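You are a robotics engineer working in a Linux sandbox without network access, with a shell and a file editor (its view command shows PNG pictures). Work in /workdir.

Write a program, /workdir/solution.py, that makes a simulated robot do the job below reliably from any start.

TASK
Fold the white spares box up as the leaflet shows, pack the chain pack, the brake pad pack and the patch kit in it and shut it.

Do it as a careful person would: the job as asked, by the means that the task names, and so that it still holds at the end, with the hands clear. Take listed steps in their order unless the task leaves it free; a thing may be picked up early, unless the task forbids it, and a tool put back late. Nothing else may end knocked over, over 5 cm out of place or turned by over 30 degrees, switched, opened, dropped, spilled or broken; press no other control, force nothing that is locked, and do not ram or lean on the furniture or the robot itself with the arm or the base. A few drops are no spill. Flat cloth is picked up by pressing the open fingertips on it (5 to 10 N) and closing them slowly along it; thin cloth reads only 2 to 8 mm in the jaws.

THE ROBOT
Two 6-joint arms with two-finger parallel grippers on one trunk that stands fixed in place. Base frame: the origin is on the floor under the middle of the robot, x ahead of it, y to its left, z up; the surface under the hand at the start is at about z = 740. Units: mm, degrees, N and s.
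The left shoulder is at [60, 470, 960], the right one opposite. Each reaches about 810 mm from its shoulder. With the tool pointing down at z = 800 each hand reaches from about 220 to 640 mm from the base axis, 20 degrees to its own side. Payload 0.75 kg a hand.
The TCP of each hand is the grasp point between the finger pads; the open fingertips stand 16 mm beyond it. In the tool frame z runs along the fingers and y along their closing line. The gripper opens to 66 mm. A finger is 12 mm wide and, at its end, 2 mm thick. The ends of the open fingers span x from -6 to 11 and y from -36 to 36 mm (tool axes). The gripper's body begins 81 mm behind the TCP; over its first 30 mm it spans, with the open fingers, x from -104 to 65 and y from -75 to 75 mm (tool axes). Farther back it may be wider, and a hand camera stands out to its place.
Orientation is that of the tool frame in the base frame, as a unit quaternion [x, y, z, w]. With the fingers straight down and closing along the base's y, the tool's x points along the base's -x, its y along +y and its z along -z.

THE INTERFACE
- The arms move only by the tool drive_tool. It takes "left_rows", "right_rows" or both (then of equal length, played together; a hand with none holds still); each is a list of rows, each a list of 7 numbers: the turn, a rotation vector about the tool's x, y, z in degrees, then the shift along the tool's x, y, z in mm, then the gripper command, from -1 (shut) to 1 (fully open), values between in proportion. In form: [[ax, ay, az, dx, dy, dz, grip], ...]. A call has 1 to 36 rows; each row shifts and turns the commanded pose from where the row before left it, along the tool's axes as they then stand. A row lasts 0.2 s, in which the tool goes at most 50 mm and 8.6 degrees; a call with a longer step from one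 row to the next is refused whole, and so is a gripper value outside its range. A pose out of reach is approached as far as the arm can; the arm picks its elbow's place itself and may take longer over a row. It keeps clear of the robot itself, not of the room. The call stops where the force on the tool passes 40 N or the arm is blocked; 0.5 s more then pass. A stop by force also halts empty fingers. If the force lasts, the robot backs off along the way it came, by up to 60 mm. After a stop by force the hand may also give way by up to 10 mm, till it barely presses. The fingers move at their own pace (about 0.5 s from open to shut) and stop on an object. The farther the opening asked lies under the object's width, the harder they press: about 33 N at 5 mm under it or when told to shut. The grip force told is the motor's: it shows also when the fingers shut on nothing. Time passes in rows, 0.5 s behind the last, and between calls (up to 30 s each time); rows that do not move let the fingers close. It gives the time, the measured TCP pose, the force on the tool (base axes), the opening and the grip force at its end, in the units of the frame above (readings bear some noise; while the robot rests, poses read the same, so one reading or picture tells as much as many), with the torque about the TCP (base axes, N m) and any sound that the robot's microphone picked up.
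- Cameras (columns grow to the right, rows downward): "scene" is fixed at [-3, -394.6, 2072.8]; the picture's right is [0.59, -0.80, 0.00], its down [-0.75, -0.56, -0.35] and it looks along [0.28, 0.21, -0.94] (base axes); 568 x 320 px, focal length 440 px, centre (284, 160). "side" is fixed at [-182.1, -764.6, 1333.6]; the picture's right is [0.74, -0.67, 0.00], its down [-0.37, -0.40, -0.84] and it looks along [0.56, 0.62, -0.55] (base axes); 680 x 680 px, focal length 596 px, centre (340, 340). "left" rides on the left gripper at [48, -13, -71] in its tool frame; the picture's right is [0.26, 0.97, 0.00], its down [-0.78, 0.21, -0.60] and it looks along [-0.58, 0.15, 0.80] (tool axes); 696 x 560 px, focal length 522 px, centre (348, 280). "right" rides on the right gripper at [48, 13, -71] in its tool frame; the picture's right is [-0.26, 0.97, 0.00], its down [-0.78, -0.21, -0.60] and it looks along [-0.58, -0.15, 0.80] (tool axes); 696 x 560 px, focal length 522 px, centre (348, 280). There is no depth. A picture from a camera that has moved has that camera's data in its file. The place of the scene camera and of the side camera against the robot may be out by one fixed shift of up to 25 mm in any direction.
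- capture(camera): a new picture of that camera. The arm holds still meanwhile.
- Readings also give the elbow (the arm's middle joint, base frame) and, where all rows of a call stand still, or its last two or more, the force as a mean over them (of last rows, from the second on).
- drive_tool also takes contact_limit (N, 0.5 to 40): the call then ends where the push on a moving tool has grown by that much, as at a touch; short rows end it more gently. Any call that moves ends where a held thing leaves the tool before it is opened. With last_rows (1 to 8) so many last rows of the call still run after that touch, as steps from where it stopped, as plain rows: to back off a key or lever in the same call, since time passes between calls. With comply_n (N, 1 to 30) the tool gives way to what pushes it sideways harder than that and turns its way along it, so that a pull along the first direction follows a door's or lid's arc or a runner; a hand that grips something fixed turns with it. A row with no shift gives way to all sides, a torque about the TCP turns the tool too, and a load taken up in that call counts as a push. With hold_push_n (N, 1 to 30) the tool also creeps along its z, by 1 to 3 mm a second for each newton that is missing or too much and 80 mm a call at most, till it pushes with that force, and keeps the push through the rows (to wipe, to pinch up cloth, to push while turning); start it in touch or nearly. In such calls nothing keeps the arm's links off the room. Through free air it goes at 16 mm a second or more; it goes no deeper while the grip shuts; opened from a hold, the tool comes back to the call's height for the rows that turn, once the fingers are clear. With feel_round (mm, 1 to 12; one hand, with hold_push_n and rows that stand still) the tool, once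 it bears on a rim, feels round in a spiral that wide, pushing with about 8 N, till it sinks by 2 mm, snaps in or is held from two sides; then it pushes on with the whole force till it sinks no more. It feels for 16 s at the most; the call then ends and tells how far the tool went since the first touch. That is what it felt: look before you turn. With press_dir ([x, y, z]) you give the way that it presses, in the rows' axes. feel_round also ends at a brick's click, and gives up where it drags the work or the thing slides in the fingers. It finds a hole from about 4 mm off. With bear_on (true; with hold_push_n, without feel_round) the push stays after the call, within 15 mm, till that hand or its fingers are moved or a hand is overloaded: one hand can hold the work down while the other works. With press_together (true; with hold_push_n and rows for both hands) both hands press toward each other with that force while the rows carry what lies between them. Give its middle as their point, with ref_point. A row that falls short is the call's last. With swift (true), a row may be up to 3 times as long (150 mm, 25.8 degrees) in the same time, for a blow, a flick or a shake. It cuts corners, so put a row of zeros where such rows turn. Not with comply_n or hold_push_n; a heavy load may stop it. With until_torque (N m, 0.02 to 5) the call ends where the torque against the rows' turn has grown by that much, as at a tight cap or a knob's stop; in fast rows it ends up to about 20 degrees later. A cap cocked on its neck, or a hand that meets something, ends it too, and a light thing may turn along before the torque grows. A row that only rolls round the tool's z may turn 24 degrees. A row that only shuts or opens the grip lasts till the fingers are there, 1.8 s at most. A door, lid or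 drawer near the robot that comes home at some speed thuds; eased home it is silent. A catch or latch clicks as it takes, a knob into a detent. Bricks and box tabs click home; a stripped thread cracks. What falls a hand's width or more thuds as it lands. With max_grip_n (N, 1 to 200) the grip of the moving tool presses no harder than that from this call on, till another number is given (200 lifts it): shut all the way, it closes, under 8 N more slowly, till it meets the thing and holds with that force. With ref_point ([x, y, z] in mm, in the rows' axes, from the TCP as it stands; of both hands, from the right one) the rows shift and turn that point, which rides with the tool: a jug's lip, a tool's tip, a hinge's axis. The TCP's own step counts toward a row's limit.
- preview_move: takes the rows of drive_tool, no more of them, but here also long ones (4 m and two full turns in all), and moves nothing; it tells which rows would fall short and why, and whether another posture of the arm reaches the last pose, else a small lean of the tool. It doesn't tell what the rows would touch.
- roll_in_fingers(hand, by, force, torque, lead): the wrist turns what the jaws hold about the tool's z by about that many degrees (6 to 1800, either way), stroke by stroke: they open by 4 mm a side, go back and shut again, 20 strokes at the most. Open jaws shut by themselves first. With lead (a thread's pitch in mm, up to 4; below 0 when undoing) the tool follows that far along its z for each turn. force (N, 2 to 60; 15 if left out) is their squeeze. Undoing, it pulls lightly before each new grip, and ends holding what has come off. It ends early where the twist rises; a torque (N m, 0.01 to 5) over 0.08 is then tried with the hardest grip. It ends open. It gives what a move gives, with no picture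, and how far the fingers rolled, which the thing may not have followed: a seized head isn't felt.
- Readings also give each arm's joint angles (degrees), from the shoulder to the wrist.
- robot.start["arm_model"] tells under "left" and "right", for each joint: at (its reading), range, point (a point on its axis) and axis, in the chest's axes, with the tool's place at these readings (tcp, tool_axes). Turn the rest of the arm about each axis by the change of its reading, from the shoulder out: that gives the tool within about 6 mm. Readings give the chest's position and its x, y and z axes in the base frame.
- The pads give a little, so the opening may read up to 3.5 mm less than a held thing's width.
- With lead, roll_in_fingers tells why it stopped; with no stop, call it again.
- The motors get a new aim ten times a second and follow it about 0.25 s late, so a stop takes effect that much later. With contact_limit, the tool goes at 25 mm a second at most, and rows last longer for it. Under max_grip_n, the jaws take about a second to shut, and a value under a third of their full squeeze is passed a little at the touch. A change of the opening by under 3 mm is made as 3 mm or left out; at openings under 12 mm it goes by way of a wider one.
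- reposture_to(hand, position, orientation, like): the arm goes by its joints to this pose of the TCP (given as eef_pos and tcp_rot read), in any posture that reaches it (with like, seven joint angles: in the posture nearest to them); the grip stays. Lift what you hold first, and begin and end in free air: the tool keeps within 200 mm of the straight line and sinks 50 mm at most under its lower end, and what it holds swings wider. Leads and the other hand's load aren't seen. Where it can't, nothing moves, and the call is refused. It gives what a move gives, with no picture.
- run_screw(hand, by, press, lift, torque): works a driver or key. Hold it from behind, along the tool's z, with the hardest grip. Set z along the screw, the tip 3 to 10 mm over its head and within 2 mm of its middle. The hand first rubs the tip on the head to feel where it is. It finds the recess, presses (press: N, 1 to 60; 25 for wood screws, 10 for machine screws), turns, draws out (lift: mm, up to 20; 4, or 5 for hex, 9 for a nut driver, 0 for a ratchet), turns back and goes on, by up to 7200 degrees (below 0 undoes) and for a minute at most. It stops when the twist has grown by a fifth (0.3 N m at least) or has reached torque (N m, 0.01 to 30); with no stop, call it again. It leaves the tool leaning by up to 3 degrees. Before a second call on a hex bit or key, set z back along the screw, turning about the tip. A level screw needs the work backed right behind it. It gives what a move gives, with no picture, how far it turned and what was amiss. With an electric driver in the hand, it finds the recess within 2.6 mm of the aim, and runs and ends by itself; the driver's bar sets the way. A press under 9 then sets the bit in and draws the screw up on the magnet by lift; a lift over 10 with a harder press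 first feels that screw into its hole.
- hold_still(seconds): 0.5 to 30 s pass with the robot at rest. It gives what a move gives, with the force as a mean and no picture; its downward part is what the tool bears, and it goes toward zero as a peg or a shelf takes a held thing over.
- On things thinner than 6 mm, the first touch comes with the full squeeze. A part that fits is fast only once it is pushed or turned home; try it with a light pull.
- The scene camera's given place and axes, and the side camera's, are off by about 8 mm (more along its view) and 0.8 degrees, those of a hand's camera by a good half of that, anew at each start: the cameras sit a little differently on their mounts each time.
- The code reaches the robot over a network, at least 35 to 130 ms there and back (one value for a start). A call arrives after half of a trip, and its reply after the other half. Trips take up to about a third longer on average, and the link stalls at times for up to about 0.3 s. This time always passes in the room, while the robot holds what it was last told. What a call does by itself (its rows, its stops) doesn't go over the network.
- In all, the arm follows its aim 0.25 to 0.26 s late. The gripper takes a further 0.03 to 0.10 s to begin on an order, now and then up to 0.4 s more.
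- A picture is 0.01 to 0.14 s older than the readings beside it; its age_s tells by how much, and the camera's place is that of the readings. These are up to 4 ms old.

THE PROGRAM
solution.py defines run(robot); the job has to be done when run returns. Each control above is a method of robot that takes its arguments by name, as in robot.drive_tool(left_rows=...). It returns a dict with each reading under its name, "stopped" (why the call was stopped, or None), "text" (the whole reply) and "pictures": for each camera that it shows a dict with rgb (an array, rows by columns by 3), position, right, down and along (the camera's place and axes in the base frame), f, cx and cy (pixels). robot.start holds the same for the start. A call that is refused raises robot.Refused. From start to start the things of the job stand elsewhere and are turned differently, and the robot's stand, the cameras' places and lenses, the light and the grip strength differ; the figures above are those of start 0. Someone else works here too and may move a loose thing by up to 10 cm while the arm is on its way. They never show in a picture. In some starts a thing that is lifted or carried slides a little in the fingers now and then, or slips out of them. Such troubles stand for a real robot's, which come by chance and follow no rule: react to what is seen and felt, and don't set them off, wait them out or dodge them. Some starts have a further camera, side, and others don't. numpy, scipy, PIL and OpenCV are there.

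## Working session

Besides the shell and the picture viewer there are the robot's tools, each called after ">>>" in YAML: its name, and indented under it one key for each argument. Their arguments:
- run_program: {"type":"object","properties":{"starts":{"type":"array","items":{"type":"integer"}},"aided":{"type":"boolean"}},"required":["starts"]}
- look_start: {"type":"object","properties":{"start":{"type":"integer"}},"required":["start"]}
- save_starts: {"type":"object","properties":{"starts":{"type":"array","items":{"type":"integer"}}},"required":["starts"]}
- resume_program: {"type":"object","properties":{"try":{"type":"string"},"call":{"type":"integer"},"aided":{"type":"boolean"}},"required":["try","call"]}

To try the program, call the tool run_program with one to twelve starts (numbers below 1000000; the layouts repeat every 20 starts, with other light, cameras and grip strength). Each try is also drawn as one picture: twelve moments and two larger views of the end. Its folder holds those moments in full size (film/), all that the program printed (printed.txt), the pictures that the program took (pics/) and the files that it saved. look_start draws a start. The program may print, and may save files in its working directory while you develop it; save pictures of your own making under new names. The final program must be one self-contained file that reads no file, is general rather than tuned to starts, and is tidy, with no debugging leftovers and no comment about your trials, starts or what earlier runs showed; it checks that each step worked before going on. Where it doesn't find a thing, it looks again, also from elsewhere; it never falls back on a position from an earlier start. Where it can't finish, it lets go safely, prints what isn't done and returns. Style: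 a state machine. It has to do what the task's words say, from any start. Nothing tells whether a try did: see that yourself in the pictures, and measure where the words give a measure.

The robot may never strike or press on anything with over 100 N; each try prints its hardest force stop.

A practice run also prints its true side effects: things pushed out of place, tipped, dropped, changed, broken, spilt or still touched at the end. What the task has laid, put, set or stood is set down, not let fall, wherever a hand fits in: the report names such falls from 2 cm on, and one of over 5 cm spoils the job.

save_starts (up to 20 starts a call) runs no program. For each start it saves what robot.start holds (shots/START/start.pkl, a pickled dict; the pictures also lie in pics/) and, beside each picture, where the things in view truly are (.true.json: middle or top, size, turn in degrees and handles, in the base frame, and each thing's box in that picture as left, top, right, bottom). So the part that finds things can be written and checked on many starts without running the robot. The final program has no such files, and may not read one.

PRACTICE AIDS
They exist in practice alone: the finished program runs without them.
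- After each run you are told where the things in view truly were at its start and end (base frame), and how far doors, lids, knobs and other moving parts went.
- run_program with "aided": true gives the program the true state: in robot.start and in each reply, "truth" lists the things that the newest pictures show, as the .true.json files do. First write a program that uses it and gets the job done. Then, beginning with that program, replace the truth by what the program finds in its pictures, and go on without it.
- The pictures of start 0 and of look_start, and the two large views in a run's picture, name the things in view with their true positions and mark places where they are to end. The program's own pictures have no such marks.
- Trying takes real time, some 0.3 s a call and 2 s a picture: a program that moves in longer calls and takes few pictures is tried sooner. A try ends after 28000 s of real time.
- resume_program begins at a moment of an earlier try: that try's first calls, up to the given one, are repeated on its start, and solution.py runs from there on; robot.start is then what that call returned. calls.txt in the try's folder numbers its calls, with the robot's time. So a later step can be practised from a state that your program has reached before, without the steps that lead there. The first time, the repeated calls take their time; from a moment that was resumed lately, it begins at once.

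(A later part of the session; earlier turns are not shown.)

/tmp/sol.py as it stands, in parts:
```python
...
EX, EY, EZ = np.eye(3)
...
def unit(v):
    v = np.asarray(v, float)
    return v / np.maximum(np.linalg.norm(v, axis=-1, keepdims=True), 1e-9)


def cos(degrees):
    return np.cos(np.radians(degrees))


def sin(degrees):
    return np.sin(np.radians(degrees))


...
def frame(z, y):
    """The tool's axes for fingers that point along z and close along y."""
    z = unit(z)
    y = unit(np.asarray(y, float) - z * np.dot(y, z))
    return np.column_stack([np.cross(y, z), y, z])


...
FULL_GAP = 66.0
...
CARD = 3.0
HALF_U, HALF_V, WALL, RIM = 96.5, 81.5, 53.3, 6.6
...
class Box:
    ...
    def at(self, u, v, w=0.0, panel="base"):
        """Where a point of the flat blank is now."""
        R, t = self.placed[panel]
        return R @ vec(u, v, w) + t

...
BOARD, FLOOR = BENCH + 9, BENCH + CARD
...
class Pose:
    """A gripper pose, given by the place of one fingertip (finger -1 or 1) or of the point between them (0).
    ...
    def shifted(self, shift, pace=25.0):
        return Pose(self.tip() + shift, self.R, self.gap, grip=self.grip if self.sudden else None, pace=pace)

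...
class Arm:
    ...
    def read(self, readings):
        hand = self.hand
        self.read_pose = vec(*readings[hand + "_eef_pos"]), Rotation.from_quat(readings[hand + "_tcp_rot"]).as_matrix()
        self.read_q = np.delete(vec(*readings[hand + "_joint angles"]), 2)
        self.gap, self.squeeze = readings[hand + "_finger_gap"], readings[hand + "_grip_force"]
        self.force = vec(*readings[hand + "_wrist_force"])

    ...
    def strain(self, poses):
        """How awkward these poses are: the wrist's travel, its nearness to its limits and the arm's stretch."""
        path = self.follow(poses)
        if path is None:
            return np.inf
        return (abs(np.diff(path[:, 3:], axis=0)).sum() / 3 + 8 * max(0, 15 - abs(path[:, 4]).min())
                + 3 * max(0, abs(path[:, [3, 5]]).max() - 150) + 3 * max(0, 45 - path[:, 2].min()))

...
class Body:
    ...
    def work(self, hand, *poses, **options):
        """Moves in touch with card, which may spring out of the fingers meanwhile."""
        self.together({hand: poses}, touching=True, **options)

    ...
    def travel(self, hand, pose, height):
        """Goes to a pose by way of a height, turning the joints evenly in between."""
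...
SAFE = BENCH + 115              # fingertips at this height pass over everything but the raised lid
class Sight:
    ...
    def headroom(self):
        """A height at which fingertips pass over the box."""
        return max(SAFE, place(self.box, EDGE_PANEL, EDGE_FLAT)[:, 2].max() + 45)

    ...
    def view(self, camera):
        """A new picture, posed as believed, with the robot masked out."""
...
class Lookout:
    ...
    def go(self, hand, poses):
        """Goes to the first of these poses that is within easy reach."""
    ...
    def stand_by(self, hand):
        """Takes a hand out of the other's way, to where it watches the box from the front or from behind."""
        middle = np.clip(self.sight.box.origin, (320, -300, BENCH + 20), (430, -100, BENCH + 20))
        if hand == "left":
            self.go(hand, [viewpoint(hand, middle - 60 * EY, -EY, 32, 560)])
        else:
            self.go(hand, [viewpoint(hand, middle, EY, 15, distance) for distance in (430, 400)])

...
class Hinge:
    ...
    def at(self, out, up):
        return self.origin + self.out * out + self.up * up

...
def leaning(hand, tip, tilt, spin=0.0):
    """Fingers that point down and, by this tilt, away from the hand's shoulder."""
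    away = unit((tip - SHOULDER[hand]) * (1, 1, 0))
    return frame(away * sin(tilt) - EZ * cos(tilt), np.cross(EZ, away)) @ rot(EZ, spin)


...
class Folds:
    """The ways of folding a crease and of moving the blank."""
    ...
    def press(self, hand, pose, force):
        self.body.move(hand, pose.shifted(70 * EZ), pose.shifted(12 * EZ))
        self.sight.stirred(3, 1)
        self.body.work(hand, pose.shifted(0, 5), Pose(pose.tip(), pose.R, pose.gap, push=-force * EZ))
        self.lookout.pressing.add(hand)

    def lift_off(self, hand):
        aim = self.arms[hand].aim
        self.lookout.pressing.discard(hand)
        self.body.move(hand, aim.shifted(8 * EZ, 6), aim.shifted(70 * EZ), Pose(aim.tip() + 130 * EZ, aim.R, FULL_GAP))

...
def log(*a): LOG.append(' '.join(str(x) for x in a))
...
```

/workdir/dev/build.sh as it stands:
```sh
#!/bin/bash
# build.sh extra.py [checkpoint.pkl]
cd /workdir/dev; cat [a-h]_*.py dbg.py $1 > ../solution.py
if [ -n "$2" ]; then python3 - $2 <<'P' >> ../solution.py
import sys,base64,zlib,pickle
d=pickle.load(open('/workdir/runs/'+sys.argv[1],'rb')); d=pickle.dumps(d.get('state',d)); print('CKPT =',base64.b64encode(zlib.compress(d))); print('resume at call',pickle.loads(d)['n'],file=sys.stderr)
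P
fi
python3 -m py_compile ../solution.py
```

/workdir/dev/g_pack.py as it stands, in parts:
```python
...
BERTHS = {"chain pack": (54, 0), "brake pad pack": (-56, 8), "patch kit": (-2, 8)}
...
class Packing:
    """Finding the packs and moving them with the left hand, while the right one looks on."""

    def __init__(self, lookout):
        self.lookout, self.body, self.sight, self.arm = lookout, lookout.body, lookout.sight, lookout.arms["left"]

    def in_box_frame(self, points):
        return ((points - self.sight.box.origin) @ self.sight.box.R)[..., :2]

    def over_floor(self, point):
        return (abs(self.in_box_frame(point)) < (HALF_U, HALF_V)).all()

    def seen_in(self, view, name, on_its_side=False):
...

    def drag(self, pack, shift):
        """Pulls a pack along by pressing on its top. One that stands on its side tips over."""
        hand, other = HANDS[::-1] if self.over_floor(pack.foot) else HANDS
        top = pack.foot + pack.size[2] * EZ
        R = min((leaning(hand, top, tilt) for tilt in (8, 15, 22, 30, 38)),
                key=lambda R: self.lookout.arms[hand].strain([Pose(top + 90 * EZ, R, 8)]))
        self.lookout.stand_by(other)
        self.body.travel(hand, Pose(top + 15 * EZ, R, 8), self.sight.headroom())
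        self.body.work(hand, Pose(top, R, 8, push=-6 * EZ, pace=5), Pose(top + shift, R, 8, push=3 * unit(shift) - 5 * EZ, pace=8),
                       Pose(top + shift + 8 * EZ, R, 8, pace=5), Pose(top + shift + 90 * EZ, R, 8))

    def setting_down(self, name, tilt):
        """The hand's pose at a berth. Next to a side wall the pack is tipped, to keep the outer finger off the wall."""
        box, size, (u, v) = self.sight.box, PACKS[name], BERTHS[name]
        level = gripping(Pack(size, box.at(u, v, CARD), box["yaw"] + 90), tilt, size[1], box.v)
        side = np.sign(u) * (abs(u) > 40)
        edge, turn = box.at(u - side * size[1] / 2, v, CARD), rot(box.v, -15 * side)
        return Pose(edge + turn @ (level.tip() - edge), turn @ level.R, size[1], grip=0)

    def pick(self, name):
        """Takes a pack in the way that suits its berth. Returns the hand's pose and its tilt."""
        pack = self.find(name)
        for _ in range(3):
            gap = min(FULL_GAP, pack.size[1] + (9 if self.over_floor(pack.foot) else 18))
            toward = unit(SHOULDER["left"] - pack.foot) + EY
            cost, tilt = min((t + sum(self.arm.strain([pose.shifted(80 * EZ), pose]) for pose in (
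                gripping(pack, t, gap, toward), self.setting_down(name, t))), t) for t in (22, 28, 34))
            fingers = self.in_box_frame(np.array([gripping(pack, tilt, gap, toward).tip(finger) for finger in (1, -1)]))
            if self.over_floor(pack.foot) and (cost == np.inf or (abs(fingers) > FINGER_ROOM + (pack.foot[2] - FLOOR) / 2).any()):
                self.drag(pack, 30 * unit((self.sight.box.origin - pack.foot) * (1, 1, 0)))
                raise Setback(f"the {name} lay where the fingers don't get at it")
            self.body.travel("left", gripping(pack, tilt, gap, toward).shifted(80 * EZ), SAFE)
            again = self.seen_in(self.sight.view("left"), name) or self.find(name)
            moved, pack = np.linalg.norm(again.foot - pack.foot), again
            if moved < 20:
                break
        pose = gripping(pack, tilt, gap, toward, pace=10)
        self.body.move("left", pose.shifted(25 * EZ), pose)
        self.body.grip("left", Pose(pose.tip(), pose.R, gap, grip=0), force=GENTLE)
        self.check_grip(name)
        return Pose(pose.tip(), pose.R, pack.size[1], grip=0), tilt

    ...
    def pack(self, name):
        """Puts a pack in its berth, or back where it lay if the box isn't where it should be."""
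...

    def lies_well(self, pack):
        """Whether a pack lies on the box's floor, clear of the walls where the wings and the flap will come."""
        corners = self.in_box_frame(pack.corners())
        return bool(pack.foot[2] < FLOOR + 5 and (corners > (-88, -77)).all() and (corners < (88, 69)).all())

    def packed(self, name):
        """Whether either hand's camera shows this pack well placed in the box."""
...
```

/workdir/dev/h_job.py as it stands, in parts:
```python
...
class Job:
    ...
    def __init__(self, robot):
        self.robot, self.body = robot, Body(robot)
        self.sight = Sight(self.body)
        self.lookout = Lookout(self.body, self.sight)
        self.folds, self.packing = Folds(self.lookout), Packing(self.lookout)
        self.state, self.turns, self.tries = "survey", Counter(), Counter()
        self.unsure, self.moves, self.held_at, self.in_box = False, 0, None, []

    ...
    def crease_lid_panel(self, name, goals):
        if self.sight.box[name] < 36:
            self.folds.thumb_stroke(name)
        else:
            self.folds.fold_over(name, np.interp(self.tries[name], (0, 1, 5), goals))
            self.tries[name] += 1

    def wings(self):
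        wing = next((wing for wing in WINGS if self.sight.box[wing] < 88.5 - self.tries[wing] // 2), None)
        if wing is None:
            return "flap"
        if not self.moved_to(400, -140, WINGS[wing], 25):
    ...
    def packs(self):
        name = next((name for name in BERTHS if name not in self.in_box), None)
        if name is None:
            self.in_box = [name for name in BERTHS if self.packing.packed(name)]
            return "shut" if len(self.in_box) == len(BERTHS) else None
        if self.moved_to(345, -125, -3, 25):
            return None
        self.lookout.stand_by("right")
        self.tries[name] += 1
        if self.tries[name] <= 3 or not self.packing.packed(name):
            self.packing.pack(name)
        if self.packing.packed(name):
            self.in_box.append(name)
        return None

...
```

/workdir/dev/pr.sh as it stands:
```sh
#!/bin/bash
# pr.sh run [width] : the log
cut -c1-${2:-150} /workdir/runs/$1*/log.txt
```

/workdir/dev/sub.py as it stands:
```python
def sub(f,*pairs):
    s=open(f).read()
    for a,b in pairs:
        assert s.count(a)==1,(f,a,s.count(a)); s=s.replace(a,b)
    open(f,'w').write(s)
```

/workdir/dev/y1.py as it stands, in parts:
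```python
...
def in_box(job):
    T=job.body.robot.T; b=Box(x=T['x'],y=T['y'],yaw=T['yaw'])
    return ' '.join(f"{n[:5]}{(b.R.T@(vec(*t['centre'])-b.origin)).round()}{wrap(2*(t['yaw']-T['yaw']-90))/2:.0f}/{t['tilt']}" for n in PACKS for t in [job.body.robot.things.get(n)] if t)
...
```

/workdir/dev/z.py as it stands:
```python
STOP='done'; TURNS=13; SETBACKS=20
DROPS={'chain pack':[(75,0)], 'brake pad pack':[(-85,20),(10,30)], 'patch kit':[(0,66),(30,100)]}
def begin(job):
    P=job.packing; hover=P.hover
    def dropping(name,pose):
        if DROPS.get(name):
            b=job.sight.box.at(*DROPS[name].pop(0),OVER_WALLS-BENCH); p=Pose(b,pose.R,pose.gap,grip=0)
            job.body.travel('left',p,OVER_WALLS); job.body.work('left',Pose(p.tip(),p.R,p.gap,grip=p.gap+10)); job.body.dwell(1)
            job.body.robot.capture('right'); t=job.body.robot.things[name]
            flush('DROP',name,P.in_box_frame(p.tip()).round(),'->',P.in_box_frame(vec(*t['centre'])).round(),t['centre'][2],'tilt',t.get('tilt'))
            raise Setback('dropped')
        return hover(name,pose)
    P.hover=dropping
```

View /workdir/runs/106_start41/film.png

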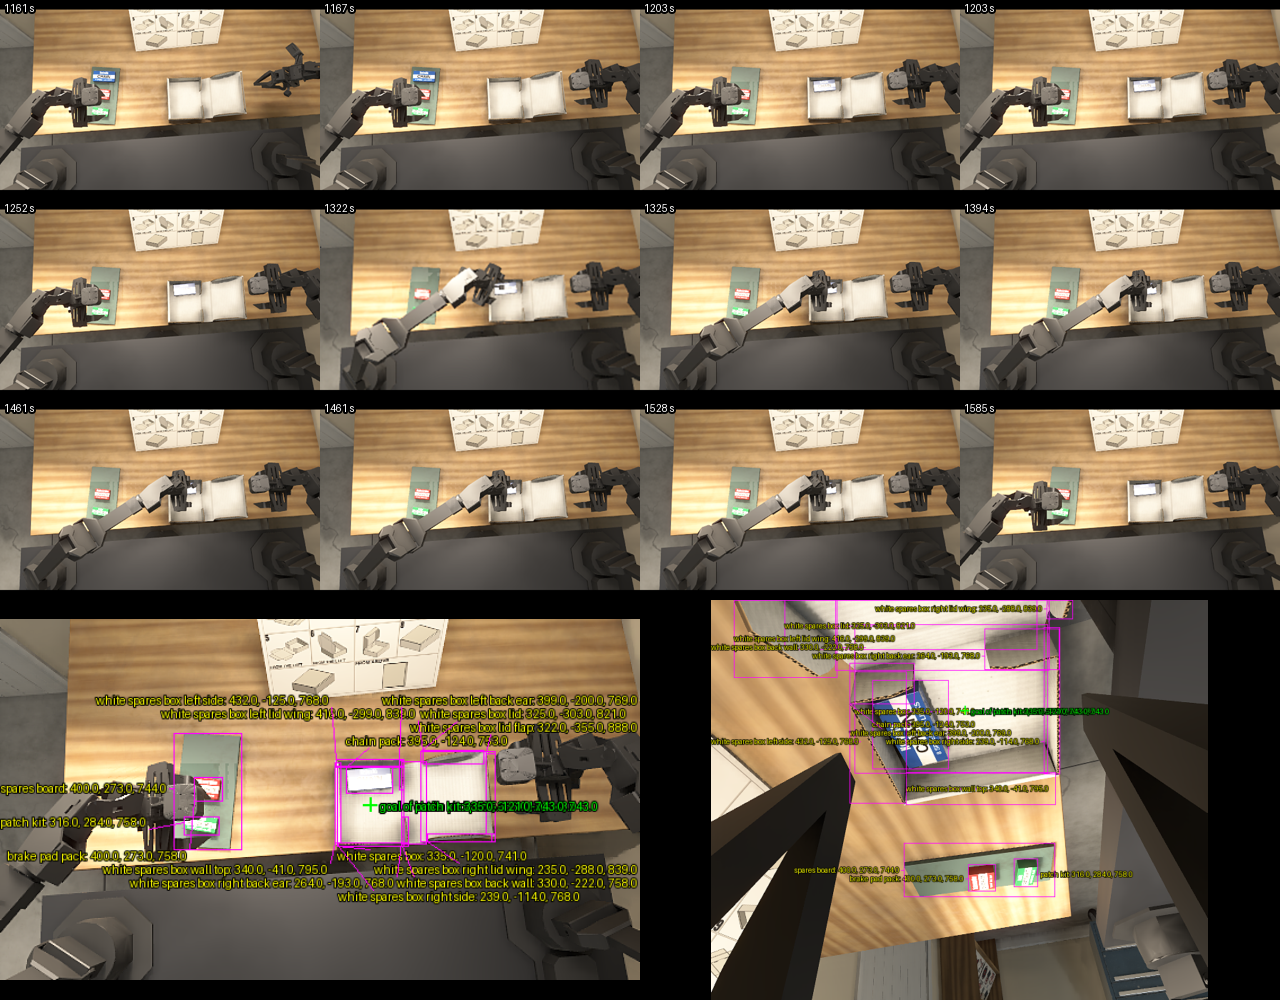

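```bash
cd /workdir/dev; cat > /tmp/e.py <<'E'
from sub import sub
s=open('g_pack.py').read()
a=s.index('    def drag(self'); b=s.index('    def setting_down')
s=s[:a]+'''    def drag(self, pack, shift):
        """Pulls a pack along by pressing on its top, the box held by its rim. One that stands on its side tips over."""
        box, top, within = self.sight.box, pack.foot + pack.size[2] * EZ, self.over_floor(pack.foot)
        if within:
            hand, R = "right", frame(box.v * sin(10) - EZ * cos(10), box.u)
            rim = Pose(box.at(0, HALF_V - RIM / 2, WALL + CARD), frame(-box.v * sin(42) - EZ * cos(42), -box.u), 30)
            self.body.travel("left", rim.shifted(70 * EZ), SAFE)
            self.folds.press("left", rim, 8)
        else:
            hand, R = "left", min((leaning("left", top, tilt) for tilt in (15, 22, 30, 38)),
                                  key=lambda R: self.arm.strain([Pose(top + 90 * EZ, R, 8)]))
        self.body.travel(hand, Pose(top + 15 * EZ, R, 8), self.sight.headroom())
        self.body.work(hand, Pose(top, R, 8, push=-5 * EZ, pace=5), Pose(top + shift, R, 8, push=4 * unit(shift) - 5 * EZ, pace=8),
                       Pose(top + shift + 8 * EZ, R, 8, pace=5), Pose(top + shift + 90 * EZ, R, 8))
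        if within:
            self.lookout.stand_by("right")
            self.folds.lift_off("left")

'''+s[b:]
open('g_pack.py','w').write(s)
sub('g_pack.py',('''    def __init__(self, lookout):
        self.lookout, self.body, self.sight, self.arm = lookout, lookout.body, lookout.sight, lookout.arms["left"]
''','''    def __init__(self, folds):
        self.folds, self.lookout, self.body, self.sight, self.arm = folds, folds.lookout, folds.body, folds.sight, folds.arms["left"]
'''))
sub('h_job.py',('''        self.folds, self.packing = Folds(self.lookout), Packing(self.lookout)
''','''        self.folds = Folds(self.lookout)
        self.packing = Packing(self.folds)
'''))
E
PYTHONPATH=. python3 /tmp/e.py; sed -i 's/TURNS=13/TURNS=18/' z.py; ./build.sh z.py 100_start41/ck_packs.pkl
```

```text
resume at call 481
```

>>> resume_program:
  try: "100_start41"
  call: 481
  aided: true

```text
start 41: the program ran to its end; ended at 1781 s after 273 calls; force stops 0; side effects: spare pads was dropped, not set down; spare chain was dropped, not set down; chain pack was let fall 6 cm into its place; brake pad pack was let fall 7 cm into its place; picture: runs/107_start41/film.png
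truly, at the start (base frame, mm): white spares box middle [431.0, -94.0, 741.0], turned 152.0 degrees; chain pack middle [488.0, 261.0, 759.0], turned -96.0 degrees; white spares box inside top [430.0, -96.0, 743.0], turned 152.0 degrees; brake pad pack middle [400.0, 273.0, 758.0], turned -99.0 degrees; patch kit middle [316.0, 284.0, 758.0], turned -103.0 degrees; spares board middle [400.0, 273.0, 744.0], turned -97.0 degrees; white spares box right side middle [322.0, -37.0, 741.0], turned to 0.0 degrees (shut 90.0, open 0.0); white spares box right back ear middle [272.0, -132.0, 741.0], turned to 0.0 degrees (shut 90.0, open 0.0); white spares box right front ear middle [372.0, 58.0, 741.0], turned to -0.0 degrees (shut 90.0, open 0.0); white spares box back wall middle [380.0, -190.0, 741.0], turned to -0.0 degrees (shut 90.0, open 0.0); white spares box front wall middle [481.0, 2.0, 741.0], turned to -0.0 degrees (shut 90.0, open 0.0); white spares box right lid wing middle [231.0, -231.0, 741.0], turned to 0.0 degrees (shut 90.0, open 0.0); white spares box wall top middle [495.0, 28.0, 741.0], turned to -0.0 degrees (shut 90.0, open 0.0); white spares box inner wall middle [509.0, 54.0, 741.0], turned to -0.0 degrees (shut 90.0, open 0.0); white spares box lid middle [332.0, -281.0, 741.0], turned to -0.0 degrees (shut 90.0, open 0.0); white spares box left side middle [540.0, -152.0, 741.0], turned to 0.0 degrees (shut 90.0, open 0.0)
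truly, at the end (base frame, mm): white spares box middle [350.0, -128.0, 741.0], turned 178.0 degrees; white spares box inside top [349.0, -130.0, 743.0], turned 178.0 degrees; white spares box back wall middle [347.0, -211.0, 768.0], turned to 87.8 degrees (shut 90.0, open 0.0); white spares box right back ear middle [280.0, -204.0, 768.0], turned to 90.4 degrees (shut 90.0, open 0.0); white spares box left back ear middle [414.0, -209.0, 768.0], turned to 89.6 degrees (shut 90.0, open 0.0); spares board middle [400.0, 273.0, 744.0], turned -97.0 degrees; white spares box lid middle [349.0, -135.0, 793.0], turned to 93.3 degrees (shut 90.0, open 0.0); white spares box right lid wing middle [259.0, -129.0, 773.0], turned to 93.0 degrees (shut 90.0, open 0.0); white spares box right side middle [253.0, -125.0, 768.0], turned to 89.7 degrees (shut 90.0, open 0.0); white spares box wall top middle [352.0, -50.0, 795.0], turned to 85.0 degrees (shut 90.0, open 0.0); white spares box left lid wing middle [440.0, -135.0, 773.0], turned to 93.9 degrees (shut 90.0, open 0.0); white spares box left side middle [446.0, -131.0, 768.0], turned to 89.9 degrees (shut 90.0, open 0.0); white spares box front wall middle [352.0, -46.0, 768.0], turned to 89.5 degrees (shut 90.0, open 0.0); white spares box inner wall middle [352.0, -54.0, 769.0], turned to 94.2 degrees (shut 90.0, open 0.0); white spares box lid flap middle [352.0, -58.0, 770.0], turned to 86.5 degrees (shut 90.0, open 0.0)
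truly, parts that move: white spares box right side turns from 90 (shut) to 0 (open) degrees: 0 at the start, 0 to 89.7 on the way, 89.7 at the end; white spares box right back ear turns from 90 (shut) to 0 (open) degrees: 0 at the start, 0 to 92.3 on the way, 90.4 at the end; white spares box right front ear turns from 90 (shut) to 0 (open) degrees: -0 at the start, -0 to 90 on the way, 89.6 at the end; white spares box back wall turns from 90 (shut) to 0 (open) degrees: -0 at the start, -0 to 90.5 on the way, 87.8 at the end; white spares box front wall turns from 90 (shut) to 0 (open) degrees: -0 at the start, -0 to 90.5 on the way, 89.5 at the end; white spares box right lid wing turns from 90 (shut) to 0 (open) degrees: 0 at the start, 0 to 93.7 on the way, 93 at the end; white spares box wall top turns from 90 (shut) to 0 (open) degrees: -0 at the start, -0 to 85 on the way, 85 at the end; white spares box inner wall turns from 90 (shut) to 0 (open) degrees: -0 at the start, -0 to 94.6 on the way, 94.2 at the end
The box is folded, packed and shut.
```

```bash
cd /workdir/dev; ./pr.sh 107_start41 1800 | tail -30
```

```text
DROP chain pack [75.  0.] -> [66.  1.] 753.0 tilt 0 chl1.15 [-2. -0.  0.] 0 chl1.11 [-2. -0.  0.] 0
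497  >  | !! dropped
526  >  | chl1.02 [-2.  1.  0.] 0 !! the chain pack lay where the fingers don't get at it
555  >  | chl1.04 [-2.  1.  0.] 1 !! the chain pack lay where the fingers don't get at it
DROP brake pad pack [-85.  20.] -> [-47.  20.] 752.0 tilt 180 chr0.99 [-3. -1.  0.] 1 chr1.00 [-3. -1.  0.] 1 brl1.02 [-1. -1.  0.] 0 brl1.03 [-2. -1.  0.] 0
578  >  | !! dropped
599  >  | brl1.35 [-3.  1.  0.] -0 !! the brake pad pack lay where the fingers don't get at it
DROP brake pad pack [10. 30.] -> [-55.  27.] 752.0 tilt 0 brl1.36 [-2. -0.  0.] 0 brl1.33 [-2. -0.  0.] 0
618  >  | !! dropped
DROP patch kit [-0. 66.] -> [-6. -8.] 752.0 tilt 180 brr1.11 [-2.  1.  0.] -1 brr1.11 [-2.  1.  0.] -1 pal0.99 [-2. -1.  0.] 0 pal0.96 [-2. -1.  0.] 0
641  >  | !! dropped
DROP patch kit [ 30. 100.] -> [ 31. 109.] 776.0 tilt 127 pal1.01 [-3.  0.  0.] -1 pal1.07 [-2.  0.  0.] -0
662  >  | !! dropped
704  >  | pal0.58 [ -3. -10.   0.] 0 palS0.75 [  6. -14.   9.] 0 pal0.68 [-4. -4.  0.] -3 pal0.51 [ -1. -13.   9.] 3 pal0.54 [ -4. -10.   0.] -2 palS0.71 [  6. -17.   9.] -1 pal0.56 [-1. -9.  9.] 4 palS0.70 [  7. -11.   9.] 4 pal0.60 [-1.  7.  0.] 0 palS0.59 [ 14. -20.   9.] -86 pal0.53 [-5. -5.  9.] -7 palS0.53 [23. 15.  9.] 78 palS0.50 [  7. -18.   0.] -87 !! the patch kit stood on its side
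== shut @731 t=1676 pal0.61 [-3. -2.  0.] -0 pal0.81 [-2. -1.  0.] -0 pal0.90 [-3.  0.  0.] -1 err [ 1.  -1.3  4.8] g35.5 par0.96 [-2. -1.  0.] 0 chr0.95 [-2. -0.  0.] -0 brr1.05 [-2. -0.  0.] 0 par0.95 [-2. -1.  0.] 1
748 shut_  > y=-128 back=88 lid=93 flap=86 | 1:90,67,76/y-123  2:86,73,113/y-123 3:87,89,90/y-128 4:89,93,87/y-128 merits 279 160 147 141 215
== done @752 t=1754
x=350 y=-128 yaw=-2 NS=90 NBE=90 NFE=90 back=88 front=90 NW=93 rim=85 inner=94 lid=93 FS=90 FW=94 FBE=90 flap=86 FFE=90
```

```bash
cd /workdir/dev; cat > /tmp/e.py <<'E'
from sub import sub
sub('g_pack.py',('''Pose(top, R, 8, push=-5 * EZ, pace=5), Pose(top + shift, R, 8, push=4 * unit(shift) - 5 * EZ, pace=8),''',
'''Pose(top, R, 8, push=-9 * EZ, pace=5), Pose(top + shift, R, 8, push=6 * unit(shift) - 8 * EZ, pace=8),'''),
('''            if self.over_floor(pack.foot) and (cost''','''            if self.over_floor(pack.foot): log('AT', self.in_box_frame(pack.foot).round(), f'{pack.yaw:.0f} c{cost:.0f}') #dev
            if self.over_floor(pack.foot) and (cost'''))
sub('h_job.py',('self.tries[name] <= 3','self.tries[name] <= 6'))
sub('z.py',("{'chain pack':[(75,0)], 'brake pad pack':[(-85,20),(10,30)], 'patch kit':[(0,66),(30,100)]}","{'chain pack':[(62,0)], 'brake pad pack':[(-58,8)], 'patch kit':[(-2,8)]}"),("STOP='done'","STOP='shut'"))
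E
PYTHONPATH=. python3 /tmp/e.py; ./build.sh z.py 100_start41/ck_packs.pkl
```

```text
resume at call 481
```

>>> resume_program:
  try: "100_start41"
  call: 481
  aided: true

```text
start 41: the program ran to its end; ended at 1557 s after 206 calls; force stops 0; side effects: spare chain was dropped, not set down; spare pads was dropped, not set down; spare patches was dropped, not set down; chain pack was let fall 7 cm into its place; brake pad pack was let fall 7 cm into its place; patch kit was let fall 7 cm into its place; picture: runs/108_start41/film.png
truly, at the start (base frame, mm): white spares box middle [431.0, -94.0, 741.0], turned 152.0 degrees; chain pack middle [488.0, 261.0, 759.0], turned -96.0 degrees; white spares box inside top [430.0, -96.0, 743.0], turned 152.0 degrees; brake pad pack middle [400.0, 273.0, 758.0], turned -99.0 degrees; patch kit middle [316.0, 284.0, 758.0], turned -103.0 degrees; spares board middle [400.0, 273.0, 744.0], turned -97.0 degrees; white spares box right side middle [322.0, -37.0, 741.0], turned to 0.0 degrees (shut 90.0, open 0.0); white spares box right back ear middle [272.0, -132.0, 741.0], turned to 0.0 degrees (shut 90.0, open 0.0); white spares box right front ear middle [372.0, 58.0, 741.0], turned to -0.0 degrees (shut 90.0, open 0.0); white spares box back wall middle [380.0, -190.0, 741.0], turned to -0.0 degrees (shut 90.0, open 0.0); white spares box front wall middle [481.0, 2.0, 741.0], turned to -0.0 degrees (shut 90.0, open 0.0); white spares box right lid wing middle [231.0, -231.0, 741.0], turned to 0.0 degrees (shut 90.0, open 0.0); white spares box wall top middle [495.0, 28.0, 741.0], turned to -0.0 degrees (shut 90.0, open 0.0); white spares box inner wall middle [509.0, 54.0, 741.0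], turned to -0.0 degrees (shut 90.0, open 0.0); white spares box lid middle [332.0, -281.0, 741.0], turned to -0.0 degrees (shut 90.0, open 0.0); white spares box left side middle [540.0, -152.0, 741.0], turned to 0.0 degrees (shut 90.0, open 0.0)
truly, at the end (base frame, mm): white spares box middle [347.0, -122.0, 741.0], turned 177.0 degrees; chain pack middle [397.0, -125.0, 753.0], turned -93.0 degrees; white spares box inside top [346.0, -124.0, 743.0], turned 177.0 degrees; brake pad pack middle [291.0, -110.0, 752.0], turned -92.0 degrees; patch kit middle [345.0, -112.0, 752.0], turned -93.0 degrees; white spares box lid flap middle [335.0, -349.0, 896.0], turned to 76.5 degrees (shut 90.0, open 0.0); white spares box right lid wing middle [247.0, -286.0, 844.0], turned to 93.6 degrees (shut 90.0, open 0.0); white spares box lid middle [337.0, -302.0, 826.0], turned to -0.3 degrees (shut 90.0, open 0.0); white spares box left lid wing middle [428.0, -296.0, 844.0], turned to 94.4 degrees (shut 90.0, open 0.0); white spares box back wall middle [341.0, -224.0, 759.0], turned to 40.9 degrees (shut 90.0, open 0.0); white spares box right back ear middle [275.0, -196.0, 768.0], turned to 92.2 degrees (shut 90.0, open 0.0); white spares box left back ear middle [410.0, -202.0, 768.0], turned to 93.1 degrees (shut 90.0, open 0.0); spares board middle [400.0, 273.0, 744.0], turned -97.0 degrees; white spares box right side middle [250.0, -117.0, 768.0], turned to 89.3 degrees (shut 90.0, open 0.0); white spares box wall top middle [351.0, -44.0, 795.0], turned to 84.6 degrees (shut 90.0, open 0.0); white spares box left side middle [443.0, -127.0, 768.0], turned to 90.4 degrees (shut 90.0, open 0.0)
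truly, parts that move: white spares box right side turns from 90 (shut) to 0 (open) degrees: 0 at the start, 0 to 89.3 on the way, 89.3 at the end; white spares box right back ear turns from 90 (shut) to 0 (open) degrees: 0 at the start, 0 to 92.3 on the way, 92.2 at the end; white spares box right front ear turns from 90 (shut) to 0 (open) degrees: -0 at the start, -0 to 89.6 on the way, 89.6 at the end; white spares box back wall turns from 90 (shut) to 0 (open) degrees: -0 at the start, -0 to 41.6 on the way, 40.9 at the end; white spares box front wall turns from 90 (shut) to 0 (open) degrees: -0 at the start, -0 to 89.7 on the way, 89.5 at the end; white spares box right lid wing turns from 90 (shut) to 0 (open) degrees: 0 at the start, 0 to 93.7 on the way, 93.6 at the end; white spares box wall top turns from 90 (shut) to 0 (open) degrees: -0 at the start, -0 to 84.6 on the way, 84.6 at the end; white spares box inner wall turns from 90 (shut) to 0 (open) degrees: -0 at the start, -0 to 94.6 on the way, 94.5 at the end
The box is folded, packed and shut.
```

```bash
cd /workdir/dev; ./pr.sh 108_start41 900 | tail -30
```

```text
DROP chain pack [62.  0.] -> [59. -1.] 753.0 tilt 0 chl1.15 [-2.  0.  0.] 1 chl1.16 [-2. -0.  0.] 1
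498  >  | !! dropped
527  >  | chl1.00 [-2.  1.  0.] 0 AT [62. -3.] 88 c64 !! the chain pack lay where the fingers don't get at it
DROP brake pad pack [-58.   8.] -> [-61.   8.] 752.0 tilt 0 chl1.12 [-2.  0.  0.] 0 AT [35. -0.] 87 c45 chl0.98 [-0.  1.  0.] 0 err [ 0.1 -0.8  5.3] g51.5 chr0.86 [-2. -1.  0.] -0 brl0.90 [-1. -0.  0.] 0 brl1.09 [-1. -1.  0.] -1
572  >  | !! dropped
588  >  | brl0.76 [-36.   1.   0.] 0 brl0.67 [-36.   2.   0.] -0 left hand out of reach, approached as far as the arm can: row 1 (row 1: the arm would meet the robot's body; short by 6.0 mm and 1.0 degrees) !! a pose is out of reach
598 carry  >  
617  >  | brl0.91 [-2.  0.  0.] 1 AT [-64.   8.] 86 c33 !! the brake pad pack lay where the fingers don't get at it
DROP patch kit [-2.  8.] -> [-1.  7.] 752.0 tilt 0 brl0.84 [-3. -0.  0.] -0 AT [-28.   3.] 85 c31 brl1.20 [-2. -0.  0.] 0 err [-0.6  0.9 -0.9] g47.2 brr1.09 [-2. -1.  0.] -0 pal0.74 [-2. -0.  0.] 0 pal0.95 [-2. -1.  0.] 0
653  >  | !! dropped
== shut @685 t=1546 pal1.02 [-3. -0.  0.] 1 AT [-4.  7.] 88 c31 pal0.82 [-3. -1.  0.] 1 err [0.2 1.4 0.7] g35.5 par1.01 [-2. -1.  0.] 0 chr0.92 [-1. -1.  0.] -1 brr1.08 [-2.  0.  0.] -0 par1.01 [-2. -1.  0.] 0
== done @685 t=1546
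x=347 y=-122 yaw=-3 NS=89 NBE=92 NFE=90 back=41 front=90 NW=94 rim=85 inner=94 FS=90 FW=94 FBE=93 flap=76 FFE=90
```

```bash
cd /workdir/dev; cp z.py z_drops.py.txt; cat > /tmp/e.py <<'E'
from sub import sub
s=open('g_pack.py').read()
a=s.index('    def lies_well(self')
s=s[:a]+'''    def packed(self, name, leeway=np.inf):
        """Whether a hand's camera shows this pack on the box's floor near its berth, clear of the wings and the flap to come."""
        def lies_well(camera):
            pack = self.seen_in(self.sight.view(camera), name)
            if pack is None or pack.foot[2] > FLOOR + 5:
                return False
            corners = self.in_box_frame(pack.corners())
            return (corners > (-88, -77)).all() and (corners < (88, 69)).all() and abs(corners[:, 0].mean() - BERTHS[name][0]) < leeway
        box = self.sight.box
        above = [Pose(box.at(0, v, 165), frame(-box.v * sin(28) - EZ * cos(28), -box.u), FULL_GAP) for v in (0, 30, 60)]
        return lies_well("right") or (self.lookout.go("left", above) and lies_well("left"))
'''
open('g_pack.py','w').write(s)
sub('h_job.py',('''        self.tries[name] += 1
        if self.tries[name] <= 6 or not self.packing.packed(name):
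            self.packing.pack(name)
        if self.packing.packed(name):
            self.in_box.append(name)
''','''        if self.tries[name] and self.packing.packed(name, 13 if self.tries[name] < 6 else np.inf):
            self.in_box.append(name)
        else:
            self.tries[name] += 1
            self.packing.pack(name)
'''))
E
PYTHONPATH=. python3 /tmp/e.py; echo "STOP='done'" > z.py; ./build.sh z.py
```

```text
(no output)
```

>>> run_program:
  starts: [80,47,28,29,30,31,33,34,35,36,37,38]
  aided: true

```text
start 80: the program ran to its end; ended at 1344 s after 542 calls; force stops 0; side effects: none; picture: runs/109_start80/film.png
truly, at the start (base frame, mm): white spares box middle [374.0, -262.0, 741.0], turned -176.0 degrees; chain pack middle [496.0, 101.0, 759.0], turned -104.0 degrees; white spares box inside top [374.0, -264.0, 743.0], turned -176.0 degrees; brake pad pack middle [411.0, 125.0, 758.0], turned -108.0 degrees; patch kit middle [329.0, 148.0, 758.0], turned -111.0 degrees; white spares box right side middle [251.0, -271.0, 741.0], turned to 0.0 degrees (shut 90.0, open 0.0); white spares box front wall middle [367.0, -154.0, 741.0], turned to -0.0 degrees (shut 90.0, open 0.0); white spares box right front ear middle [244.0, -163.0, 741.0], turned to -0.0 degrees (shut 90.0, open 0.0); white spares box back wall middle [382.0, -370.0, 741.0], turned to -0.0 degrees (shut 90.0, open 0.0); white spares box wall top middle [365.0, -124.0, 741.0], turned to -0.0 degrees (shut 90.0, open 0.0); white spares box right back ear middle [259.0, -378.0, 741.0], turned to 0.0 degrees (shut 90.0, open 0.0); white spares box inner wall middle [363.0, -95.0, 741.0], turned to -0.0 degrees (shut 90.0, open 0.0); white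 spares box left side middle [497.0, -254.0, 741.0], turned to 0.0 degrees (shut 90.0, open 0.0); spares board middle [411.0, 125.0, 744.0], turned -106.0 degrees; white spares box left front ear middle [489.0, -146.0, 741.0], turned to -0.0 degrees (shut 90.0, open 0.0); white spares box left back ear middle [504.0, -361.0, 741.0], turned to 0.0 degrees (shut 90.0, open 0.0)
truly, at the end (base frame, mm): white spares box middle [345.0, -127.0, 741.0], turned 178.0 degrees; chain pack middle [401.0, -134.0, 753.0], turned -93.0 degrees; white spares box inside top [345.0, -129.0, 743.0], turned 178.0 degrees; brake pad pack middle [289.0, -121.0, 752.0], turned -89.0 degrees; patch kit middle [344.0, -123.0, 752.0], turned -92.0 degrees; white spares box back wall middle [342.0, -210.0, 768.0], turned to 87.8 degrees (shut 90.0, open 0.0); white spares box right back ear middle [275.0, -203.0, 768.0], turned to 89.5 degrees (shut 90.0, open 0.0); white spares box left back ear middle [409.0, -208.0, 768.0], turned to 89.5 degrees (shut 90.0, open 0.0); white spares box lid middle [345.0, -134.0, 791.0], turned to 94.6 degrees (shut 90.0, open 0.0); spares board middle [411.0, 125.0, 744.0], turned -106.0 degrees; white spares box right lid wing middle [254.0, -128.0, 771.0], turned to 93.0 degrees (shut 90.0, open 0.0); white spares box right side middle [249.0, -123.0, 768.0], turned to 90.0 degrees (shut 90.0, open 0.0); white spares box wall top middle [348.0, -49.0, 795.0], turned to 83.6 degrees (shut 90.0, open 0.0); white spares box left lid wing middle [436.0, -136.0, 771.0], turned to 91.3 degrees (shut 90.0, open 0.0); white spares box left side middle [441.0, -131.0, 768.0], turned to 90.2 degrees (shut 90.0, open 0.0); white spares box right front ear middle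 [281.0, -46.0, 768.0], turned to 89.6 degrees (shut 90.0, open 0.0)
truly, parts that move: white spares box right side turns from 90 (shut) to 0 (open) degrees: 0 at the start, 0 to 148.4 on the way, 90 at the end; white spares box front wall turns from 90 (shut) to 0 (open) degrees: -0 at the start, -3 to 90.5 on the way, 89.5 at the end; white spares box right front ear turns from 90 (shut) to 0 (open) degrees: -0 at the start, -28.4 to 150.5 on the way, 89.6 at the end; white spares box back wall turns from 90 (shut) to 0 (open) degrees: -0 at the start, -0.9 to 90.5 on the way, 87.8 at the end; white spares box wall top turns from 90 (shut) to 0 (open) degrees: -0 at the start, -0.1 to 137.9 on the way, 83.6 at the end; white spares box right back ear turns from 90 (shut) to 0 (open) degrees: 0 at the start, -28.9 to 158.1 on the way, 89.5 at the end; white spares box inner wall turns from 90 (shut) to 0 (open) degrees: -0 at the start, -0 to 107.2 on the way, 95.6 at the end; white spares box left side turns from 90 (shut) to 0 (open) degrees: 0 at the start, 0 to 149.3 on the way, 90.2 at the end
The box is folded, packed and shut.

start 47: the program ran to its end; ended at 1457 s after 597 calls; force stops 0; side effects: none; picture: runs/109_start47/film.png
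truly, at the start (base frame, mm): white spares box middle [358.0, -241.0, 741.0], turned -179.0 degrees; chain pack middle [481.0, 70.0, 759.0], turned -110.0 degrees; white spares box inside top [358.0, -243.0, 743.0], turned -179.0 degrees; brake pad pack middle [400.0, 103.0, 758.0], turned -114.0 degrees; patch kit middle [321.0, 134.0, 758.0], turned -117.0 degrees; white spares box left side middle [481.0, -239.0, 741.0], turned to 0.0 degrees (shut 90.0, open 0.0); white spares box front wall middle [356.0, -133.0, 741.0], turned to -0.0 degrees (shut 90.0, open 0.0); white spares box back wall middle [359.0, -350.0, 741.0], turned to -0.0 degrees (shut 90.0, open 0.0); white spares box wall top middle [356.0, -103.0, 741.0], turned to -0.0 degrees (shut 90.0, open 0.0); white spares box left front ear middle [479.0, -132.0, 741.0], turned to -0.0 degrees (shut 90.0, open 0.0); white spares box left back ear middle [482.0, -347.0, 741.0], turned to 0.0 degrees (shut 90.0, open 0.0); white spares box right side middle [235.0, -243.0, 741.0], turned to 0.0 degrees (shut 90.0, open 0.0); white spares box inner wall middle [355.0, -74.0, 741.0], turned to -0.0 degrees (shut 90.0, open 0.0); spares board middle [400.0, 103.0, 744.0], turned -112.0 degrees; white spares box right front ear middle [233.0, -136.0, 741.0], turned to -0.0 degrees (shut 90.0, open 0.0); box leaflet middle [651.0, -275.0, 873.0], turned -92.0 degrees
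truly, at the end (base frame, mm): white spares box middle [339.0, -121.0, 741.0], turned 178.0 degrees; chain pack middle [394.0, -126.0, 753.0], turned -92.0 degrees; white spares box inside top [339.0, -123.0, 743.0], turned 178.0 degrees; brake pad pack middle [284.0, -110.0, 752.0], turned -92.0 degrees; patch kit middle [338.0, -116.0, 752.0], turned -93.0 degrees; white spares box back wall middle [336.0, -204.0, 768.0], turned to 87.7 degrees (shut 90.0, open 0.0); white spares box right back ear middle [269.0, -197.0, 768.0], turned to 90.5 degrees (shut 90.0, open 0.0); white spares box left back ear middle [403.0, -202.0, 768.0], turned to 90.5 degrees (shut 90.0, open 0.0); white spares box lid middle [339.0, -128.0, 794.0], turned to 92.9 degrees (shut 90.0, open 0.0); spares board middle [400.0, 103.0, 744.0], turned -112.0 degrees; white spares box right lid wing middle [248.0, -122.0, 773.0], turned to 93.0 degrees (shut 90.0, open 0.0); white spares box wall top middle [342.0, -43.0, 795.0], turned to 84.3 degrees (shut 90.0, open 0.0); white spares box right side middle [243.0, -118.0, 768.0], turned to 89.6 degrees (shut 90.0, open 0.0); white spares box left lid wing middle [430.0, -129.0, 773.0], turned to 92.8 degrees (shut 90.0, open 0.0); white spares box right front ear middle [275.0, -41.0, 768.0], turned to 89.6 degrees (shut 90.0, open 0.0); white spares box left side middle [436.0, -125.0, 768.0], turned to 89.6 degrees (shut 90.0, open 0.0)
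truly, parts that move: white spares box left side turns from 90 (shut) to 0 (open) degrees: 0 at the start, 0 to 148.4 on the way, 89.6 at the end; white spares box front wall turns from 90 (shut) to 0 (open) degrees: -0 at the start, -3.2 to 90.5 on the way, 89.5 at the end; white spares box back wall turns from 90 (shut) to 0 (open) degrees: -0 at the start, -1.4 to 90.5 on the way, 87.7 at the end; white spares box wall top turns from 90 (shut) to 0 (open) degrees: -0 at the start, -0.1 to 137.8 on the way, 84.3 at the end; white spares box left front ear turns from 90 (shut) to 0 (open) degrees: -0 at the start, -28.3 to 149.6 on the way, 89.6 at the end; white spares box left back ear turns from 90 (shut) to 0 (open) degrees: 0 at the start, -28.7 to 158.4 on the way, 90.5 at the end; white spares box right side turns from 90 (shut) to 0 (open) degrees: 0 at the start, 0 to 148.6 on the way, 89.6 at the end; white spares box inner wall turns from 90 (shut) to 0 (open) degrees: -0 at the start, -0 to 106.4 on the way, 94.8 at the end
The box is folded, packed and shut.

start 28: the program ran to its end; ended at 1403 s after 565 calls; force stops 0; side effects: none; picture: runs/109_start28/film.png
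truly, at the start (base frame, mm): white spares box middle [397.0, -220.0, 741.0], turned 176.0 degrees; chain pack middle [465.0, 97.0, 759.0], turned -95.0 degrees; white spares box inside top [397.0, -221.0, 743.0], turned 176.0 degrees; brake pad pack middle [377.0, 106.0, 758.0], turned -98.0 degrees; patch kit middle [293.0, 116.0, 758.0], turned -102.0 degrees; white spares box front wall middle [404.0, -111.0, 741.0], turned to -0.0 degrees (shut 90.0, open 0.0); white spares box right side middle [274.0, -212.0, 741.0], turned to 0.0 degrees (shut 90.0, open 0.0); white spares box wall top middle [406.0, -82.0, 741.0], turned to -0.0 degrees (shut 90.0, open 0.0); white spares box back wall middle [390.0, -328.0, 741.0], turned to -0.0 degrees (shut 90.0, open 0.0); white spares box right front ear middle [281.0, -105.0, 741.0], turned to -0.0 degrees (shut 90.0, open 0.0); white spares box left side middle [520.0, -227.0, 741.0], turned to 0.0 degrees (shut 90.0, open 0.0); white spares box inner wall middle [408.0, -52.0, 741.0], turned to -0.0 degrees (shut 90.0, open 0.0); white spares box right back ear middle [268.0, -319.0, 741.0], turned to 0.0 degrees (shut 90.0, open 0.0); white spares box left front ear middle [527.0, -120.0, 741.0], turned to -0.0 degrees (shut 90.0, open 0.0); spares board middle [377.0, 106.0, 744.0], turned -96.0 degrees; white spares box left back ear middle [513.0, -335.0, 741.0], turned to 0.0 degrees (shut 90.0, open 0.0)
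truly, at the end (base frame, mm): white spares box middle [347.0, -119.0, 741.0], turned 176.0 degrees; chain pack middle [405.0, -126.0, 753.0], turned -93.0 degrees; white spares box inside top [347.0, -121.0, 743.0], turned 176.0 degrees; brake pad pack middle [299.0, -110.0, 752.0], turned -93.0 degrees; patch kit middle [352.0, -112.0, 752.0], turned -93.0 degrees; white spares box back wall middle [341.0, -202.0, 768.0], turned to 87.8 degrees (shut 90.0, open 0.0); white spares box right back ear middle [274.0, -193.0, 768.0], turned to 89.8 degrees (shut 90.0, open 0.0); white spares box left back ear middle [409.0, -202.0, 768.0], turned to 89.5 degrees (shut 90.0, open 0.0); white spares box lid middle [346.0, -127.0, 791.0], turned to 94.7 degrees (shut 90.0, open 0.0); spares board middle [377.0, 106.0, 744.0], turned -96.0 degrees; white spares box right lid wing middle [255.0, -118.0, 771.0], turned to 90.1 degrees (shut 90.0, open 0.0); white spares box right side middle [250.0, -113.0, 768.0], turned to 89.7 degrees (shut 90.0, open 0.0); white spares box left lid wing middle [438.0, -130.0, 771.0], turned to 91.2 degrees (shut 90.0, open 0.0); white spares box wall top middle [352.0, -41.0, 795.0], turned to 84.2 degrees (shut 90.0, open 0.0); white spares box left side middle [443.0, -126.0, 768.0], turned to 89.7 degrees (shut 90.0, open 0.0); white spares box right front ear middle [285.0, -37.0, 768.0], turned to 89.6 degrees (shut 90.0, open 0.0)
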